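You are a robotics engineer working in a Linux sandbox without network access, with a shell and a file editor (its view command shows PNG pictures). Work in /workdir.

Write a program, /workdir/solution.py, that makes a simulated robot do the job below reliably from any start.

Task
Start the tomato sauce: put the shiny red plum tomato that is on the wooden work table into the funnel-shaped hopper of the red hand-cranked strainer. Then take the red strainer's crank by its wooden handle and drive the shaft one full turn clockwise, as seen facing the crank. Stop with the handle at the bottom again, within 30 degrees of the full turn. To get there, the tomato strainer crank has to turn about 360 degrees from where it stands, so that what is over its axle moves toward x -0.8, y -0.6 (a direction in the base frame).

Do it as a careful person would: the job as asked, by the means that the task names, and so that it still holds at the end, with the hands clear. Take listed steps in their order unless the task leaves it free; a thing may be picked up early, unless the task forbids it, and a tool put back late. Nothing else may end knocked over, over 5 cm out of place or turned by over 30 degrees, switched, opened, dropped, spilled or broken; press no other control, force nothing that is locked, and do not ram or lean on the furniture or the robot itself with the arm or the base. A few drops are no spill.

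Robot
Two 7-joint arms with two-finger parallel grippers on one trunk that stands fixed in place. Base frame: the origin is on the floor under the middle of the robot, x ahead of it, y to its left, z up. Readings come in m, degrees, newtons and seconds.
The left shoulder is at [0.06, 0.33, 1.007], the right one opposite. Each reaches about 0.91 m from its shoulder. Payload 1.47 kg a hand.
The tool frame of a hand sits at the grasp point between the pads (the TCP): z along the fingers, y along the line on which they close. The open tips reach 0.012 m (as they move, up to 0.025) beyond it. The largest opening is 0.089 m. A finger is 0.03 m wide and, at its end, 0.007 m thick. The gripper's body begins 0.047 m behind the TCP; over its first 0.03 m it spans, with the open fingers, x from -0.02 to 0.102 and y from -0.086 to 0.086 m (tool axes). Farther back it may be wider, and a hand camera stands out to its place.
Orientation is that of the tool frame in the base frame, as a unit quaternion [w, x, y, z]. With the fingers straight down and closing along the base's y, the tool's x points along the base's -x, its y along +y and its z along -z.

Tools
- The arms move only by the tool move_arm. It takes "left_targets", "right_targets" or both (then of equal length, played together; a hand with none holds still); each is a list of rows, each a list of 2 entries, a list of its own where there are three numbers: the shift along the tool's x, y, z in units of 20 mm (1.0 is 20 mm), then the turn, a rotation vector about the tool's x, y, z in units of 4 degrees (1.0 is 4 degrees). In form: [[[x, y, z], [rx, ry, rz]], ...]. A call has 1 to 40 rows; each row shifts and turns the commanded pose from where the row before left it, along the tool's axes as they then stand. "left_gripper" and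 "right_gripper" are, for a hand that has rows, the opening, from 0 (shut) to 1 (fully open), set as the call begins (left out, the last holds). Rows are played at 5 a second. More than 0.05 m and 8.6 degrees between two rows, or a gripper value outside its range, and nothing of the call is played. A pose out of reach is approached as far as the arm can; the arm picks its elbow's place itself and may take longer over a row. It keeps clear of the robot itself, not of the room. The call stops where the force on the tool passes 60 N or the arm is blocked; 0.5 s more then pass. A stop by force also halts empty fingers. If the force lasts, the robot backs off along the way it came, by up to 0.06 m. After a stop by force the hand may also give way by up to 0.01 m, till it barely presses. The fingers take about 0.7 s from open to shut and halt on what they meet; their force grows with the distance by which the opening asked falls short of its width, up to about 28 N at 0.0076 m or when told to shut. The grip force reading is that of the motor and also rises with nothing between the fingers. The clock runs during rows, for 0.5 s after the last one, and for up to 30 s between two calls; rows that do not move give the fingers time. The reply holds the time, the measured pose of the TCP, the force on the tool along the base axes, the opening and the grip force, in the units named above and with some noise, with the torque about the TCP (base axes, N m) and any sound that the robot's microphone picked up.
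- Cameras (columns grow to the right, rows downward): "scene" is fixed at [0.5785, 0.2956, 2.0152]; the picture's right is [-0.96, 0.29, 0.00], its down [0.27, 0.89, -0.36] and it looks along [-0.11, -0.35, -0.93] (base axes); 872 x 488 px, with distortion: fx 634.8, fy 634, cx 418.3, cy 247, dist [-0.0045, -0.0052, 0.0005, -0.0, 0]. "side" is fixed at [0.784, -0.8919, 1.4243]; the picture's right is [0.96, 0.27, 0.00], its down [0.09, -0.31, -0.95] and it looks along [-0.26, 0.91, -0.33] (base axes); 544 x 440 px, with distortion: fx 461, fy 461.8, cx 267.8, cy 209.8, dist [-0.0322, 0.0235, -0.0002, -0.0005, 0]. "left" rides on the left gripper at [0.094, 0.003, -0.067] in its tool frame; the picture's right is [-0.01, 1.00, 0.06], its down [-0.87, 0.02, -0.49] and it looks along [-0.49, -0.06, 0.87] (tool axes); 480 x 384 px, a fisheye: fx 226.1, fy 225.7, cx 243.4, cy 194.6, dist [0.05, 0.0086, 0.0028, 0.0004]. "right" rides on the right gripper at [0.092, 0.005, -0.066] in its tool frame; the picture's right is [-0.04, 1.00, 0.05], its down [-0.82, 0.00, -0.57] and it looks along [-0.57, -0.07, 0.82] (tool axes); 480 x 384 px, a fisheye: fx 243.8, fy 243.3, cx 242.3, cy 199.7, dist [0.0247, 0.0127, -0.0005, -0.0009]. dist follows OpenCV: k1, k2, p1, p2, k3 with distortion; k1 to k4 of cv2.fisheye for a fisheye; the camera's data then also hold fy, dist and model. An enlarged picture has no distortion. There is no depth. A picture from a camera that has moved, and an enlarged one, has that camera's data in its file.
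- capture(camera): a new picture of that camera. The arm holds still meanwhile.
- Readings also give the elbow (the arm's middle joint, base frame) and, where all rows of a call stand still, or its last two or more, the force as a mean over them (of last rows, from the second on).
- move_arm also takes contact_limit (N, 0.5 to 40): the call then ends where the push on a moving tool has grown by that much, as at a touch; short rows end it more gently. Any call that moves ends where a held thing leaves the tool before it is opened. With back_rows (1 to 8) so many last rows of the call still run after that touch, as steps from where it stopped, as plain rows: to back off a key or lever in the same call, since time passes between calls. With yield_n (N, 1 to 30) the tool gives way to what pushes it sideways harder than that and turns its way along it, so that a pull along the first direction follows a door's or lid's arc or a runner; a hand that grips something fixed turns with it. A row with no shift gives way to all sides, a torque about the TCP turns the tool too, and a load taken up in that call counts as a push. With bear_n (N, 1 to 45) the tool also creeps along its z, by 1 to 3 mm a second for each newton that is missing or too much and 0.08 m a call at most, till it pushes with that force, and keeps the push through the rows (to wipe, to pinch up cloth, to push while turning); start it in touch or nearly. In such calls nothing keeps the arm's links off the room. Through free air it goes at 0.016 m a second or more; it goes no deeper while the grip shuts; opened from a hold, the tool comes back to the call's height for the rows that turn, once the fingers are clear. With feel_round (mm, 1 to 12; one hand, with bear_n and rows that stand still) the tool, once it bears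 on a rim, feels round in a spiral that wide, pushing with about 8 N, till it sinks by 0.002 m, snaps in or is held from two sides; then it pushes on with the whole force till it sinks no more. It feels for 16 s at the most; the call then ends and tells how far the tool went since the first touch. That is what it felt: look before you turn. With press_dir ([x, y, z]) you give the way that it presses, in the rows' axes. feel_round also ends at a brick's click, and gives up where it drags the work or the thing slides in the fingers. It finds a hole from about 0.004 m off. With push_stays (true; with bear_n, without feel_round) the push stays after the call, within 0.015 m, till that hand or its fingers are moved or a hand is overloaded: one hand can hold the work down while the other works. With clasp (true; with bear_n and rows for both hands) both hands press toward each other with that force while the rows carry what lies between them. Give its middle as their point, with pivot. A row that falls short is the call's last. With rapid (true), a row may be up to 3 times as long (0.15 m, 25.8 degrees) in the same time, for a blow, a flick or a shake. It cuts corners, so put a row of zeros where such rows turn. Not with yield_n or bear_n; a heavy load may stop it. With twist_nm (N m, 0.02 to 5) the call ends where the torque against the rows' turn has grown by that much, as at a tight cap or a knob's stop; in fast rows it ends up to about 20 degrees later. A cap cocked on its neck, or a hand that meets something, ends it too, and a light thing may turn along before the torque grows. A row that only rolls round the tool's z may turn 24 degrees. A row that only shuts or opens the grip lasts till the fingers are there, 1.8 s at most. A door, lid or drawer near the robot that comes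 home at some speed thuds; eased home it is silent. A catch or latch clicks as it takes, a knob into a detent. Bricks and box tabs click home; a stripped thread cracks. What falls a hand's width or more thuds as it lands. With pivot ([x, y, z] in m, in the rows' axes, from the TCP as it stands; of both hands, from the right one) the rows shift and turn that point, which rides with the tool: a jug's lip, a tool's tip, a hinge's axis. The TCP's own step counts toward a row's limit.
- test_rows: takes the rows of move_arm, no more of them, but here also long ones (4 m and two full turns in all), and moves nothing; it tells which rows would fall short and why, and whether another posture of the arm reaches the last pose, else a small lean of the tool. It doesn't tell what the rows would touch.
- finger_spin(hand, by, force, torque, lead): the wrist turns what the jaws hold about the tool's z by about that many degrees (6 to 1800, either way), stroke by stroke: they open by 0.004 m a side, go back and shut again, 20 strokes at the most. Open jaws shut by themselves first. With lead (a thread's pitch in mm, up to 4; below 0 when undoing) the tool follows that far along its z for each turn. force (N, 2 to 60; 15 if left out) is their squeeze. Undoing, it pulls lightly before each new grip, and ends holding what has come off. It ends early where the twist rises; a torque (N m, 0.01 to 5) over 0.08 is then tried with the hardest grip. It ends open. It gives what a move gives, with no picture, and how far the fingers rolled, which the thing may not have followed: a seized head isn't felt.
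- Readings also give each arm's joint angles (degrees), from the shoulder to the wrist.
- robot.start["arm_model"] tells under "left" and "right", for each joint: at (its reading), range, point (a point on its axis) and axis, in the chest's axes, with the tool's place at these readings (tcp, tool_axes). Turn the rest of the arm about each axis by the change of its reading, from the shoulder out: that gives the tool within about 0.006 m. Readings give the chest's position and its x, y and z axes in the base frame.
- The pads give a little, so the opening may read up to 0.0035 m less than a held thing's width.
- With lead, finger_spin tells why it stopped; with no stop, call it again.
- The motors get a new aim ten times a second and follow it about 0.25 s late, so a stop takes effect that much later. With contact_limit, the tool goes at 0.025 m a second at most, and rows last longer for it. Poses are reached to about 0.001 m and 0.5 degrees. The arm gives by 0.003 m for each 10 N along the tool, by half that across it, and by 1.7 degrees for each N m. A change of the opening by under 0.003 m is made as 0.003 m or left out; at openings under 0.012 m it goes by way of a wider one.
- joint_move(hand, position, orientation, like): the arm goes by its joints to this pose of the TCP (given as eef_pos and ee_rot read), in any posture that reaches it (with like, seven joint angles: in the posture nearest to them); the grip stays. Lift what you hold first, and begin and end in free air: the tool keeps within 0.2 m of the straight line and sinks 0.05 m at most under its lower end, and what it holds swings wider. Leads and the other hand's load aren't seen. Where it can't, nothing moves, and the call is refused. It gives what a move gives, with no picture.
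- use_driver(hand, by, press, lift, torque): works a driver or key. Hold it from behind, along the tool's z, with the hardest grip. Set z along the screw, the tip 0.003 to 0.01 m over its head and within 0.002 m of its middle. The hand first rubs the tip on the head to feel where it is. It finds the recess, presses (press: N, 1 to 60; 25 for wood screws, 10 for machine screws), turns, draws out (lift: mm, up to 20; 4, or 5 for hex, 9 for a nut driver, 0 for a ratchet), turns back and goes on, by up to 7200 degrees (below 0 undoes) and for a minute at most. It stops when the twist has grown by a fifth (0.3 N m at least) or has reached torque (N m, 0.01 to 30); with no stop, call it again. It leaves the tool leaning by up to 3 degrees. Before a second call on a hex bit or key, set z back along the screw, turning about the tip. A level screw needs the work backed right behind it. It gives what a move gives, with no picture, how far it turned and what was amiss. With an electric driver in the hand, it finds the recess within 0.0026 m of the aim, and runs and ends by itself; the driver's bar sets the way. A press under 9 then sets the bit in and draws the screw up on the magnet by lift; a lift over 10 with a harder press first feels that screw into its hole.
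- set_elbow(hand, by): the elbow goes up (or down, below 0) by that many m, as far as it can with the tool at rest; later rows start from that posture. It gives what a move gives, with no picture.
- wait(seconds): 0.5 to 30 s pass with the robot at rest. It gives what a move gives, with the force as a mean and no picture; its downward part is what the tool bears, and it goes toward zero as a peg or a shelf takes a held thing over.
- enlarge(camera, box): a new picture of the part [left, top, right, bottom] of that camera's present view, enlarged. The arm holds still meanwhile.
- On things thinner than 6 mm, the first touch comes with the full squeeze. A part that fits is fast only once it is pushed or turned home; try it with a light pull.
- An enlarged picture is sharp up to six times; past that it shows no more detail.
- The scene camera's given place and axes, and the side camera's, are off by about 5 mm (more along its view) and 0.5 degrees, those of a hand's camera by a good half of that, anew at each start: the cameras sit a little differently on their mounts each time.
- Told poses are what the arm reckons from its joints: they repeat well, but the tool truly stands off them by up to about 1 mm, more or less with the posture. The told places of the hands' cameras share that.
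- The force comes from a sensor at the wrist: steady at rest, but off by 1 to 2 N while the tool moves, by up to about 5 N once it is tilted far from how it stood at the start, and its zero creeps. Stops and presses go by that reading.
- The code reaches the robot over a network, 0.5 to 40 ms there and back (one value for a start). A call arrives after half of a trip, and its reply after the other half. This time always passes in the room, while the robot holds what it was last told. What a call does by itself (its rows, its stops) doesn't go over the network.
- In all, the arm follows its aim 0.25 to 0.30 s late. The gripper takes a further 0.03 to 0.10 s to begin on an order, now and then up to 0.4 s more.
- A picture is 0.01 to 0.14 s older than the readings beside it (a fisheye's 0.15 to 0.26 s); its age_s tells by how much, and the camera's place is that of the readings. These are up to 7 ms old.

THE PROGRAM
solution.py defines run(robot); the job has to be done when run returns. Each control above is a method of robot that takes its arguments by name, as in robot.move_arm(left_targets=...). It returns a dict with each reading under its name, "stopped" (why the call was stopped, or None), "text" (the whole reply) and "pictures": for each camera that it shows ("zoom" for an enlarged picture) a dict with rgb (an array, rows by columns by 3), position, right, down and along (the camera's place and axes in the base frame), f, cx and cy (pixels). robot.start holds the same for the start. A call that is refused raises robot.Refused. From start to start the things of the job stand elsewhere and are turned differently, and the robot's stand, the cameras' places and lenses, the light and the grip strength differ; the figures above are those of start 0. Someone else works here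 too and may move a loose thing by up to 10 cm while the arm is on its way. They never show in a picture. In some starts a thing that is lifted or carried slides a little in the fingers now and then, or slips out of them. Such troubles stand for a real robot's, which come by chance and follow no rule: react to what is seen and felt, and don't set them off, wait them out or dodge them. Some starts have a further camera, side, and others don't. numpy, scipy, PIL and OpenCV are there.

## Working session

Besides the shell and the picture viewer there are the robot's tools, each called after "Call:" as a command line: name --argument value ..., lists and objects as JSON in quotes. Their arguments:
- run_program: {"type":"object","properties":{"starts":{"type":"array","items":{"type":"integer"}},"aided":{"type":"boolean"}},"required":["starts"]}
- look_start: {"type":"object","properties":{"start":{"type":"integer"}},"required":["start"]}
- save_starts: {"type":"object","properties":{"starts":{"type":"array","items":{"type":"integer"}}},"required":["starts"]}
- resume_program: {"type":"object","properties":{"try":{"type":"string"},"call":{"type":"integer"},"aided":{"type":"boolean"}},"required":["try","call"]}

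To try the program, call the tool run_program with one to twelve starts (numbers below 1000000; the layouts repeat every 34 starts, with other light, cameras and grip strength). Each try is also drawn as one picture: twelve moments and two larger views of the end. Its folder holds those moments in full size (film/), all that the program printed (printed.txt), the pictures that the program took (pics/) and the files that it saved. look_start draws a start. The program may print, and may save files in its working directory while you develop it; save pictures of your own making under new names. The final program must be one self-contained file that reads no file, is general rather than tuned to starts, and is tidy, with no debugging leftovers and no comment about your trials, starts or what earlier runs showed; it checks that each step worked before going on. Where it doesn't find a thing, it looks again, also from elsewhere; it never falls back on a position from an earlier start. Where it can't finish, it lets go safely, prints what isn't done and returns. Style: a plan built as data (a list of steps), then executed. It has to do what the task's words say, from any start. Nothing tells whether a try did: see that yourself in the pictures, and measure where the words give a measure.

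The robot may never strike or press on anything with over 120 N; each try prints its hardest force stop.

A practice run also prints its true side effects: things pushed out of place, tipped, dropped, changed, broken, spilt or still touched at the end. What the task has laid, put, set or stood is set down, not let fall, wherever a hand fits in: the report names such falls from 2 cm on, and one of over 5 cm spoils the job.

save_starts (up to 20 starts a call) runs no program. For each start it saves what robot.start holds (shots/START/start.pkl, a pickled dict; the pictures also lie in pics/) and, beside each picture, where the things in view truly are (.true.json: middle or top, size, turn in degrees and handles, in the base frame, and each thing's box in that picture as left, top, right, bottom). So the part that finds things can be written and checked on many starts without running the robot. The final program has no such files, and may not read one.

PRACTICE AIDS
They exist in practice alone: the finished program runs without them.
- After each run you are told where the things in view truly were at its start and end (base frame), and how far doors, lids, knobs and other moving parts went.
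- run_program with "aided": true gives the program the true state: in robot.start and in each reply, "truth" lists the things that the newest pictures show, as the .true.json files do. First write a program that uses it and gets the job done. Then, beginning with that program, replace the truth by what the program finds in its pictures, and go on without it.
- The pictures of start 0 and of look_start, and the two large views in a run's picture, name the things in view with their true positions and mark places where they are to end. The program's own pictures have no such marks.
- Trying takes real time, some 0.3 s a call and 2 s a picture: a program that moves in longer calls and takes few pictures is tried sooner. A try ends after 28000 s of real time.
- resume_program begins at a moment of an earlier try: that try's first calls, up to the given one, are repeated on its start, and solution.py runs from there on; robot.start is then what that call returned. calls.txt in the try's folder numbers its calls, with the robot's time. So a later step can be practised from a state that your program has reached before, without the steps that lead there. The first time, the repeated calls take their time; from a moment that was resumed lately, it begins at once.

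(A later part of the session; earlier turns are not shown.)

```bash
cd /workdir && wc -l src/p*.py && cat src/p1.py src/p2.py
```

```text
  232 src/p1.py
  282 src/p2.py
  147 src/p3.py
  264 src/p4.py
  133 src/p5.py
  275 src/p6.py
 1333 total
"""Put the plum tomato into the strainer's hopper, then turn its crank once, clockwise.

Lengths are in metres and angles in radians unless a name says otherwise.
The job is the list PLAN at the end of this file; run() executes it.
"""
import itertools

import cv2
import numpy as np
from scipy import ndimage
from scipy.optimize import least_squares
from scipy.spatial.transform import Rotation

HANDS = ("left", "right")
EX, EY, UP = np.eye(3)
DEG = np.pi / 180
WIDEST = 0.0888


class Failed(Exception):
    """A step could not be done; the message says why."""


# ---------------------------------------------------------------- geometry

def norm(v):
    return np.linalg.norm(v, axis=-1)


def unit(v):
    return v / norm(v)[..., None]


def turn(axis, angle):
    """Rotation matrices about one unit axis, for any array of angles."""
    k = np.cross(np.eye(3), axis)
    angle = np.asarray(angle, float)[..., None, None]
    return np.eye(3) + np.sin(angle) * k + (1 - np.cos(angle)) * (k @ k)


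def to_rotvec(rot):
    return Rotation.from_matrix(rot.reshape(-1, 3, 3)).as_rotvec().reshape(rot.shape[:-1])


def from_rotvec(vec):
    return Rotation.from_rotvec(vec.reshape(-1, 3)).as_matrix().reshape(vec.shape + (3,))


def inverse(rot):
    return np.swapaxes(rot, -1, -2)


def apply(rot, vec):
    return (rot @ vec[..., None])[..., 0]


def heading(angle):
    angle = np.asarray(angle, float)
    return np.stack([np.cos(angle), np.sin(angle), 0 * angle], -1)


def grid(*values):
    return np.array(list(itertools.product(*values)), float)


def rings(axis, *sections, centre=(0, 0, 0), count=24):
    """Points on circles about a coordinate axis; each section is (place along it, radius)."""
    circle = np.roll(heading(np.arange(count) * 2 * np.pi / count), axis + 1, -1)
    return np.vstack([radius * circle + at * np.eye(3)[axis] for at, radius in sections]) + centre


def blend(poses, counts):
    """A path through (position, rotation) pairs, batches allowed, with so many steps to each."""
    batch = np.broadcast_shapes(*[pos.shape[:-1] for pos, _ in poses], *[rot.shape[:-2] for _, rot in poses])
    places, rots = [], []
    for (pos0, rot0), (pos1, rot1), count in zip(poses, poses[1:], counts):
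        twist = to_rotvec(inverse(rot0) @ rot1)
        for share in np.arange(1, count + 1) / count:
            places.append(np.broadcast_to(pos0 + share * (pos1 - pos0), batch + (3,)))
            rots.append(np.broadcast_to(rot0 @ from_rotvec(share * twist), batch + (3, 3)))
    return np.stack(places, -2), np.stack(rots, -3)


def outline(corners, eye, spacing=0.005):
    """Points in order along the silhouette of a convex body, as seen from eye."""
    sight = corners - eye
    along = unit(unit(sight).mean(0))
    side = unit(np.cross(along, np.eye(3)[np.argmin(np.abs(along))]))
    flat = sight @ np.column_stack([side, np.cross(along, side)]) / (sight @ along)[:, None]
    loop = corners[cv2.convexHull(np.float32(1000 * flat), returnPoints=False).ravel()]
    loop = np.vstack([loop, loop[:1]])
    way = np.r_[0, np.cumsum(norm(np.diff(loop, axis=0)))]
    at = np.arange(0, way[-1], spacing)
    return np.column_stack([np.interp(at, way, loop[:, i]) for i in range(3)])


# ---------------------------------------------------------------- the robot's shape

def hand_parts(opening):
    """The gripper as convex point sets in the tool frame; the camera comes last."""
    half = opening / 2
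    tip = np.sqrt(0.055 ** 2 - (half - 0.007) ** 2) - 0.030
    link = np.linspace([half + 0.018, tip - 0.042], [0.056 + 0.7 * half, tip - 0.078], 6)
    link = np.vstack([link, [[0.05, -0.092], [0.045, -0.05]]])
    finger = [grid([-0.015, 0, 0.015], [half, half + 0.007], tip - np.linspace(0, 0.04, 4)),
              np.array([[x, half + 0.007 + up / 6, tip - up] for x in (-0.008, 0.008) for up in (0, 0.02, 0.04)]),
              grid([-0.014, 0.014], [half + 0.002, half + 0.02], [tip - 0.07, tip - 0.043]),
              np.array([[x, y, z] for x in (-0.007, 0.007) for y, z in link])]
    palm = np.linspace(grid([-0.022, 0.029], np.linspace(-0.048, 0.048, 4), [-0.049]),
                       grid([-0.038, 0.038], np.linspace(-0.040, 0.040, 4), [-0.16]), 4)
    return finger + [part * [1, -1, 1] for part in finger] + [
        palm.reshape(-1, 3),
        grid([-0.058, -0.03], [-0.017, 0.017], [-0.123, -0.103, -0.083]),
        np.vstack([grid([0.076, 0.108], [-0.014, 0.018], [-0.1, -0.067]), [[0.045, 0, -0.125]]])]


HAND_BALLS = np.array([[0, -0.035, 0.003, 0.022], [0, 0.035, 0.003, 0.022], [0, 0, 0.008, 0.024],
                       [0, -0.06, -0.055, 0.024], [0, 0.06, -0.055, 0.024], [0, 0, -0.085, 0.05],
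                       [0, 0, -0.135, 0.05], [-0.04, 0, -0.103, 0.03], [0.092, 0, -0.085, 0.026]])


def hand_balls(pos, rot):
    return pos[..., None, :] + HAND_BALLS[:, :3] @ inverse(rot)


class Arm:
    """Kinematics of one arm; every method takes batches of joint angles."""

    def __init__(self, start, hand):
        model = start["arm_model"][hand]
        chest, axes = np.array(start["chest position"]), np.array(start["chest axes"])
        self.home = np.radians(model["at"])
        self.low, self.high = np.radians(model["range"]).T
        self.points = chest + np.array(model["point"]) @ axes
        self.axes = unit(np.array(model["axis"]) @ axes)
        self.tcp = chest + np.array(model["tcp"]) @ axes
        self.tool = from_rotvec(to_rotvec((np.array(model["tool_axes"]) @ axes).T))
        self.shoulder, _, upper, elbow, wrist, _, flange = self.points
        fore = wrist + self.axes[4] * ((elbow - wrist) @ self.axes[4])
        out2, out4, out6 = self.axes[[1, 3, 5]] * (1 if hand == "left" else -1)
        back = -self.tool[:, 2]
        up, forth = unit(upper - self.shoulder), unit(wrist - fore)
        rods = [(0, self.shoulder - 0.2 * UP, self.shoulder, 0.056, 3),
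                (1, self.shoulder - 0.07 * out2, self.shoulder + 0.11 * up - 0.07 * out2, 0.055, 3),
                (2, self.shoulder + 0.12 * up, self.shoulder + 0.22 * up, 0.052, 3),
                (3, elbow, elbow + 0.07 * out4, 0.054, 2),
                (3, (elbow + fore) / 2 + 0.04 * forth + 0.07 * out4, fore + 0.1 * forth + 0.065 * out4, 0.052, 2),
                (3, fore + 0.11 * forth, fore + 0.19 * forth, 0.05, 2),
                (4, fore + 0.24 * forth + 0.035 * out6, wrist + 0.05 * out6, 0.048, 3),
                (5, wrist, flange + 0.097 * back, 0.048, 2),
                (5, flange + 0.02 * back, flange + 0.06 * back, 0.045, 2)]
        self.balls = [(link, np.linspace(a, b, n)) for link, a, b, _, n in rods]
        self.radii = np.concatenate([[radius] * n for *_, radius, n in rods])

    def links(self, q):
        rot, shift, frames = np.eye(3), np.zeros(3), []
        for i in range(7):
            step = turn(self.axes[i], q[..., i] - self.home[i])
            shift = shift + apply(rot, self.points[i] - step @ self.points[i])
            rot = rot @ step
            frames.append((rot, shift))
        return frames

    def pose(self, q):
        rot, shift = self.links(q)[-1]
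        return rot @ self.tcp + shift, rot @ self.tool

    def body(self, q):
        """Centres of the balls that cover the links."""
        frames = self.links(q)
        return np.concatenate([balls @ inverse(frames[i][0]) + frames[i][1][..., None, :]
                               for i, balls in self.balls], -2)

    def bulk(self, q):
        """Balls (centre, radius) that cover the links and the hand in all given postures."""
        centres = np.concatenate([self.body(q), hand_balls(*self.pose(q))], -2).reshape(-1, 3)
        return np.column_stack([centres, np.resize(np.r_[self.radii, HAND_BALLS[:, 3]], len(centres))])

    def solve(self, q, pos, rot, rounds=40):
        """Reach poses with the least joint motion; gives the angles and whether they get there."""
        for _ in range(rounds):
            frames = self.links(q)
            axes = np.stack([r @ a for (r, _), a in zip(frames, self.axes)], -2)
            points = np.stack([r @ p + s for (r, s), p in zip(frames, self.points)], -2)
            tcp = frames[-1][0] @ self.tcp + frames[-1][1]
            twist = to_rotvec(rot @ inverse(frames[-1][0] @ self.tool))
            error = np.concatenate([pos - tcp, 0.3 * twist], -1)
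            rows = np.concatenate([np.cross(axes, tcp[..., None, :] - points), 0.3 * axes], -1)
            step = (rows @ np.linalg.solve(inverse(rows) @ rows + 1e-4 * np.eye(6), error[..., None]))[..., 0]
            step /= np.maximum(1, np.abs(step).max(-1, keepdims=True) / 0.3)
            q = np.clip(q + step, self.low, self.high)
        return q, norm(error) < 0.002

    def postures(self, pos, rot, present):
        """Ways to reach each pose, with the elbow in several places: pose indices and joint angles."""
        bearing = np.arctan2(*(pos - self.shoulder)[:, 1::-1].T) * np.sign(self.axes[0, 2])
        seeds = [np.tile(present, (len(pos), 1))]
        for swing in (-70, -35, 0, 35, 70):
            seed = np.radians([swing, 20, -swing, 80, 0, 60, 0]) + bearing[:, None] * np.eye(7)[0]
            roll = inverse(self.pose(seed)[1]) @ rot
            seed[:, 6] = (np.arctan2(roll[:, 1, 0] - roll[:, 0, 1], roll[:, 0, 0] + roll[:, 1, 1])
                          * np.sign(self.axes[6] @ self.tool[:, 2]))
            seeds.append(seed)
        index = np.tile(np.arange(len(pos)), len(seeds))
        q, there = self.solve(np.vstack(seeds), pos[index], rot[index], 25)
        there &= self.slack(q) > 2 * DEG
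        return index[there], q[there]

    def follow(self, q, pos, rot):
        """Joint angles along paths (step on the axis before the last of pos), and which are kept to."""
        track, kept = [], True
        for i in range(pos.shape[-2]):
            q, there = self.solve(q, pos[..., i, :], rot[..., i, :, :], 4)
            track.append(q)
            kept = kept & there
        return np.stack(track, -2), kept

    def slack(self, q):
        """The least angle left to a joint's end, to a folded elbow or to a stretched one."""
        ends = np.minimum(q - self.low, self.high - q).min(-1)
        return np.minimum(ends, np.minimum(q[..., 3] - 28 * DEG, 174 * DEG - q[..., 3]))


def read_pose(reply, hand):
    w, x, y, z = reply[hand + "_ee_rot"]
    return np.array(reply[hand + "_eef_pos"], float), Rotation.from_quat([x, y, z, w]).as_matrix()


def read_joints(reply, hand):
    return np.radians(reply[hand + "_joint angles"])


# ---------------------------------------------------------------- pictures

class View:
    """One picture with its camera model, its colour maps and the part that the robot hides.

    mounts holds, for each camera, a small correction of its told place and axes.
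    """

    def __init__(self, data, camera, mounts, arms, readings):
        self.camera, self.mounts = camera, mounts
        self.told_eye = np.array(data["position"], float)
        self.told_axes = np.column_stack([data["right"], data["down"], data["along"]])
        self.focal = np.array([data["f"], data.get("fy", data["f"])])
        self.middle = np.array([data["cx"], data["cy"]])
        self.fisheye = data.get("model") == "fisheye"
        self.dist = np.array(data.get("dist", np.zeros(5)), float)
        self.rgb = cv2.GaussianBlur(np.float32(data["rgb"]), (0, 0), 0.7)
        self.shape = self.rgb.shape[:2]
        r, g, b = np.moveaxis(np.log(self.rgb + 12), -1, 0)
        self.yellow = g - b
        self.red = r - g - 0.5 * np.clip(self.yellow, 0, 0.6)
        plain = (self.rgb[..., 1] > 60) & (np.abs(self.red - 0.05) < 0.3)
        if plain.mean() > 0.05:
            self.red -= np.median(self.red[plain])
        self.free = self.unhidden(arms, readings)

    def unhidden(self, arms, readings):
        bodies = []
        for hand, arm in arms.items():
            pos, rot = read_pose(readings, hand)
            parts = hand_parts(readings[hand + "_opening"])
            bodies += [pos + part @ rot.T for part in (parts[:-2] if hand == self.camera else parts)]
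            ball = unit(grid(*[[-1, -0.4, 0.4, 1]] * 3))
            for centre, radius in zip(arm.body(read_joints(readings, hand)), arm.radii):
                if norm(centre - self.eye) > 1.5 * radius:
                    bodies.append(centre + (radius + 0.008) * ball)
        free = ~self.cover(bodies, 2)
        if self.fisheye:
            rows, columns = np.indices(self.shape)
            free &= np.hypot(columns - self.middle[0], rows - self.middle[1]) < 0.55 * self.shape[1]
        return free

    def frame(self, mount=None):
        mount = self.mounts[self.camera] if mount is None else mount
        return self.told_eye + self.told_axes @ mount[:3], self.told_axes @ from_rotvec(mount[3:])

    @property
    def eye(self):
        return self.frame()[0]

    def bend(self, angle):
        """Distance from the picture's middle, in focal lengths, of a ray at this angle."""
        k = self.dist
        if self.fisheye:
            return angle * np.polyval([k[3], k[2], k[1], k[0], 1], np.minimum(angle, 1.4) ** 2)
        slope = np.tan(np.minimum(angle, 1.4))
        return slope * np.polyval([k[4], k[1], k[0], 1], np.minimum(slope, 1.3) ** 2)

    def project(self, points, mount=None):
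        eye, axes = self.frame(mount)
        local = (points - eye) @ axes
        off = norm(local[..., :2]) + 1e-9
        scale = self.bend(np.arctan2(off, local[..., 2])) / off
        return self.middle + self.focal * local[..., :2] * scale[..., None]

    def rays(self, pixels):
        flat = (pixels - self.middle) / self.focal
        off = norm(flat)[..., None] + 1e-9
        angles = np.linspace(0, 1.39, 500)
        angle = np.interp(off, self.bend(angles), angles)
        return np.concatenate([flat / off * np.sin(angle), np.cos(angle)], -1) @ self.frame()[1].T

    def at_height(self, pixels, height):
        rays = self.rays(pixels)
        return self.eye + rays * ((height - self.eye[2]) / np.minimum(rays[..., 2], -0.02))[..., None]

    def pixels_per_metre(self, point):
        return self.focal[0] / norm(point - self.eye)

    def cover(self, bodies, grow=0):
        """Mask of the pixels that convex bodies take up."""
        mask = np.zeros(self.shape, np.uint8)
        eye, axes = self.frame()
        for body in bodies:
            if unit(body.mean(0) - eye) @ axes[:, 2] > 0.1:
                loop = self.project(outline(body, eye, 0.003))
                cv2.fillPoly(mask, [np.int32(np.round(loop * 8))], 1, shift=3)
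        return cv2.dilate(mask, np.ones((2 * grow + 1,) * 2, np.uint8)) > 0

    def sample(self, image, pixels):
        return ndimage.map_coordinates(np.asarray(image, np.float32), [pixels[..., 1], pixels[..., 0]], order=1)

    def colour(self, pixels):
        return np.stack([self.sample(self.rgb[..., i], pixels) for i in range(3)], -1)

    def rim(self, loop):
        """Pixels of a silhouette and its outward normals there."""
        pixels = self.project(loop)
        normals = unit((np.roll(pixels, -1, 0) - np.roll(pixels, 1, 0))[:, ::-1] * [1, -1] + 1e-9)
        return pixels, normals * np.sign(np.sum(normals * (pixels - pixels.mean(0))))

    def contrast(self, body):
        """For points along a body's silhouette, how well an edge runs along it: from -1 to 1."""
        pixels, normals = self.rim(outline(body, self.eye))
        ways = 1.2 * np.stack([normals, normals[:, ::-1] * [1, -1]])
        across, along = norm(self.colour(pixels + ways) - self.colour(pixels - ways))
        return (across - along) / (across + along + 20) * self.sample(self.free, pixels)

    def edges(self, pixels, normals, span, tint=None):
        """The best edge within span along each normal, and whether there is one.

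        With a colour map as tint, only edges count across which that colour ends.
        """
        steps = np.arange(-span - 3, span + 3.01, 0.5)
        lines = pixels[:, None] + steps[:, None] * normals[:, None]
        colour = self.colour(lines)
        strength = norm(np.roll(colour, -2, 1) - np.roll(colour, 2, 1))
        if tint is not None:
            amount = self.sample(tint, lines)
            inner, outer = np.roll(amount, 5, 1), np.roll(amount, -5, 1)
            strength *= np.clip((inner - outer - 0.08) / 0.25, 0, 1) * np.clip(inner / 0.15 - 0.5, 0, 1)
        strength *= ndimage.minimum_filter1d(self.sample(self.free, lines), 7, 1) > 0.9
        weight = np.exp(-(steps / span) ** 2) * (np.abs(steps) <= span)
        peaks = strength >= ndimage.maximum_filter1d(strength, 3, 1)
        best = np.argmax(np.sqrt(strength) * weight * peaks, 1).clip(1, len(steps) - 2)
        before, top, after = (strength[np.arange(len(best)), best + i] for i in (-1, 0, 1))
        shift = steps[best] + 0.25 * (after - before) / np.maximum(2 * top - before - after, 1e-3)
        return pixels + shift[:, None] * normals, (top > 10) & (np.abs(shift) <= span)


# ---------------------------------------------------------------- the strainer

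HOPPER_AT, HOPPER_FLOOR, HOPPER_TOP = 0.070, 0.034, 0.101
NECK_TOP, NECK_RADIUS, RIM_RADIUS = 0.044, 0.042, 0.065
CRANK_RADIUS, HANDLE_AT, HANDLE_WIDTH = 0.115, -0.057, 0.025
AXLE_HEIGHT = 0.175
RED_PARTS = [rings(2, (NECK_TOP, NECK_RADIUS), (HOPPER_TOP, RIM_RADIUS), centre=(HOPPER_AT, 0, 0)),
             rings(2, (HOPPER_FLOOR, NECK_RADIUS), (NECK_TOP, NECK_RADIUS), centre=(HOPPER_AT, 0, 0)),
             rings(0, (0, 0.0315), (0.19, 0.0315)),
             np.vstack([grid([0.031, 0.084], [-0.011, 0.011], [-0.168, -0.02]),
                        grid([0.036, 0.079], [-0.016, 0.016], [-0.168, -0.02])]),
             grid([0, 0.119], [-0.06, 0.06], [-AXLE_HEIGHT, -0.167])]
GREY_PARTS = [rings(0, (0.188, 0.035), (0.204, 0.035), (0.315, 0.013)),
              grid([0.19, 0.31], [-0.042, 0.042], [-0.05, -0.012]),
              rings(0, (-0.016, 0.013), (0, 0.013))]
CRANK_PARTS = [rings(0, (-0.017, 0.0085), (-0.035, 0.013), (-0.085, 0.010), centre=(0, 0, -CRANK_RADIUS)),
               grid([-0.014, -0.007], [-0.007, 0.007], [-0.122, 0])]


class Strainer:
    """The strainer's pose. Its frame has the origin at the crank's hub, x along the shaft
    into the machine and z up; a growing crank angle is clockwise as seen facing the crank,
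    and at zero the handle hangs at the bottom."""

    def __init__(self, state):
        self.state = np.array(state, float)
        self.hub, (self.yaw, self.crank, self.size) = self.state[:3], self.state[3:]
        self.axes = turn(UP, self.yaw)
        self.shaft = self.axes[:, 0]
        self.table = self.hub[2] - AXLE_HEIGHT * self.size
        self.hopper = self.world(np.array([HOPPER_AT, 0, HOPPER_FLOOR]))

    def world(self, local, crank=0.0):
        return self.hub + self.size * apply(self.axes @ turn(EX, crank), local)

    def local(self, points, crank=0.0):
        return (points - self.hub) @ (self.axes @ turn(EX, crank)) / self.size

    def handle(self, crank):
        return self.world(np.array([HANDLE_AT, 0, -CRANK_RADIUS]), crank)

    def turned(self, crank):
        return Strainer(np.r_[self.hub, self.yaw, crank, self.size])

    def bodies(self):
        return ([self.world(part) for part in RED_PARTS + GREY_PARTS]
                + [self.world(part, self.crank) for part in CRANK_PARTS])

    def match(self, view, tolerance):
        """Pair the visible silhouette with edges in a picture.

        Rows hold: point in the part's frame (3), on the crank, edge pixel (2), normal (2), found.
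        """
        bodies, eye = self.bodies(), view.eye
        masks = [view.cover([body]) for body in bodies]
        reds, fixed = len(RED_PARTS), len(RED_PARTS + GREY_PARTS)
        span = max(2.0, tolerance * view.pixels_per_metre(self.hub))
        rows = []
        slender = range(fixed, len(bodies)) if tolerance < HANDLE_WIDTH / 3 else []
        for i in [*range(reds), *slender]:
            loop = outline(bodies[i], eye)
            pixels, normals = view.rim(loop)
            shown = view.sample(view.free, pixels) > 0.9
            for j, mask in enumerate(masks):
                if j != i:
                    counts = i < reds or j >= reds or norm(bodies[j].mean(0) - eye) < norm(loop - eye)
                    shown &= ~(counts & (view.sample(mask, pixels + 2 * normals) > 0))
            target, found = view.edges(pixels, normals, span, view.red if i < reds else None)
            local = self.local(loop, self.crank * (i >= fixed))
            rows.append(np.column_stack([local, np.full(len(loop), i >= fixed), target, normals, found])[shown])
        return np.vstack(rows)


def search_strainer(views):
    """Rough poses of the strainer, best first: round red patches are tried as its hopper."""
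    hopper = np.array([HOPPER_AT, 0, 0.09])
    reds = np.vstack([rings(2, (0.102, 0.055), (0.05, 0.03), centre=(HOPPER_AT, 0, 0), count=8),
                      grid([0.01, 0.13, 0.15, 0.17], [-0.015, 0.015], [0]),
                      grid([0.055], [0], [-0.06, -0.1, -0.14]), grid([0.02, 0.09], [-0.04, 0.04], [-0.17])])
    others = np.vstack([rings(2, (0.105, 0.085), centre=(HOPPER_AT, 0, 0), count=8),
                        grid([-0.08, -0.05], [0], [-CRANK_RADIUS])])
    greys = grid([0.21, 0.23, 0.25, 0.27, 0.29], [0], [0])
    maps, guesses = [], []
    for view in views:
        red = np.clip(view.red / 0.2 - 0.75, 0, 1)
        grey = (1 - red) * np.clip(3 - view.yellow / 0.15, 0, 1)
        maps.append([np.where(view.free, image, 0) for image in (red - 0.6, 0.25 - red, grey - 0.4)])
        depth = cv2.distanceTransform(np.uint8(ndimage.binary_fill_holes(red > 0.5)), cv2.DIST_L2, 5)
        for _ in range(4):
            row, column = np.unravel_index(np.argmax(depth), depth.shape)
            radius = float(depth[row, column])
            cv2.circle(depth, (int(column), int(row)), int(1.5 * radius) + 2, 0, -1)
            places = view.at_height(np.array([column, row]), np.arange(1.0, 1.25, 0.012))
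            size = radius / view.pixels_per_metre(places)
            guesses.append(places[(size > 0.03) & (size < 0.11) & (norm(places[:, :2]) < 1.2)])
    yaws = np.arange(0, 360, 6) * DEG
    poses = []
    for places in filter(len, guesses):
        score = 0
        for k, probes in enumerate((reds, others, greys)):
            points = places[:, None, None] + (probes - hopper) @ inverse(turn(UP, yaws))
            score = score + sum(v.sample(m[k], v.project(points)).sum(-1) for v, m in zip(views, maps))
        i, j = np.unravel_index(np.argmax(score), score.shape)
        poses.append((score[i, j], np.r_[places[i] - turn(UP, yaws[j]) @ hopper, yaws[j], 0, 1]))
    return [Strainer(state) for score, state in sorted(poses, key=lambda pose: -pose[0]) if score > 0]


def find_crank(strainer, views):
    """The crank angle whose handle and lever best match the pictures, or None if none does."""
    angles = np.arange(-180, 180, 1.5) * DEG
    score = np.zeros(len(angles))
    for view in views:
        wood = np.float32((np.abs(view.red) < 0.22) & (view.yellow > 0.18) & view.free)
        for i, angle in enumerate(angles):
            core = strainer.world(grid([-0.075, -0.06, -0.045, -0.03], [0], [-CRANK_RADIUS]), angle)
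            wooden = view.sample(wood, view.project(core)).mean()
            for part, weight in zip(CRANK_PARTS, (wooden, 0.4 * wooden)):
                if weight > 0:
                    score[i] += weight * view.contrast(strainer.world(part, angle)).sum()
    return angles[np.argmax(score)] if score.max() > 8 else None


def fit_strainer(strainer, views, tolerances):
    """Fit the strainer's pose and the cameras' mounts to the edges in all views.

    Gives the strainer and, for each view, the count of silhouette points shown and matched.
    """
    mounts, cameras = views[0].mounts, sorted({view.camera for view in views})
    play = np.concatenate([np.array([0.003, 0.003, 0.005, 0.3 * DEG, 0.3 * DEG, 0.3 * DEG])
                           * (0.55 if camera in HANDS else 1) for camera in cameras])
    for tolerance in tolerances:
        pairs = [strainer.match(view, tolerance) for view in views]
        found = [rows[rows[:, 8] > 0] for rows in pairs]

        def misfit(x):
            model = Strainer(x[:6])
            errors = [x[6:] / play, [(model.size - 1) / 0.005], (x[:5] - strainer.state[:5]) / 0.05]
            for view, rows in zip(views, found):
                mount = x[6:].reshape(-1, 6)[cameras.index(view.camera)]
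                pixels = view.project(model.world(rows[:, :3], model.crank * rows[:, 3]), mount)
                off = np.sum((pixels - rows[:, 4:6]) * rows[:, 6:8], 1)
                soft = max(0.8, 0.3 * tolerance * view.pixels_per_metre(model.hub))
                errors.append(0.4 * soft * np.sign(off) * np.sqrt(np.log1p((off / soft) ** 2)))
            return np.concatenate(errors)

        begin = np.concatenate([strainer.state] + [mounts[camera] for camera in cameras])
        x = least_squares(misfit, begin, x_scale=0.01, max_nfev=8).x
        strainer = Strainer(x[:6])
        mounts.update(zip(cameras, x[6:].reshape(-1, 6)))
    return strainer, np.array([[len(rows), rows[:, 8].sum()] for rows in pairs])
```

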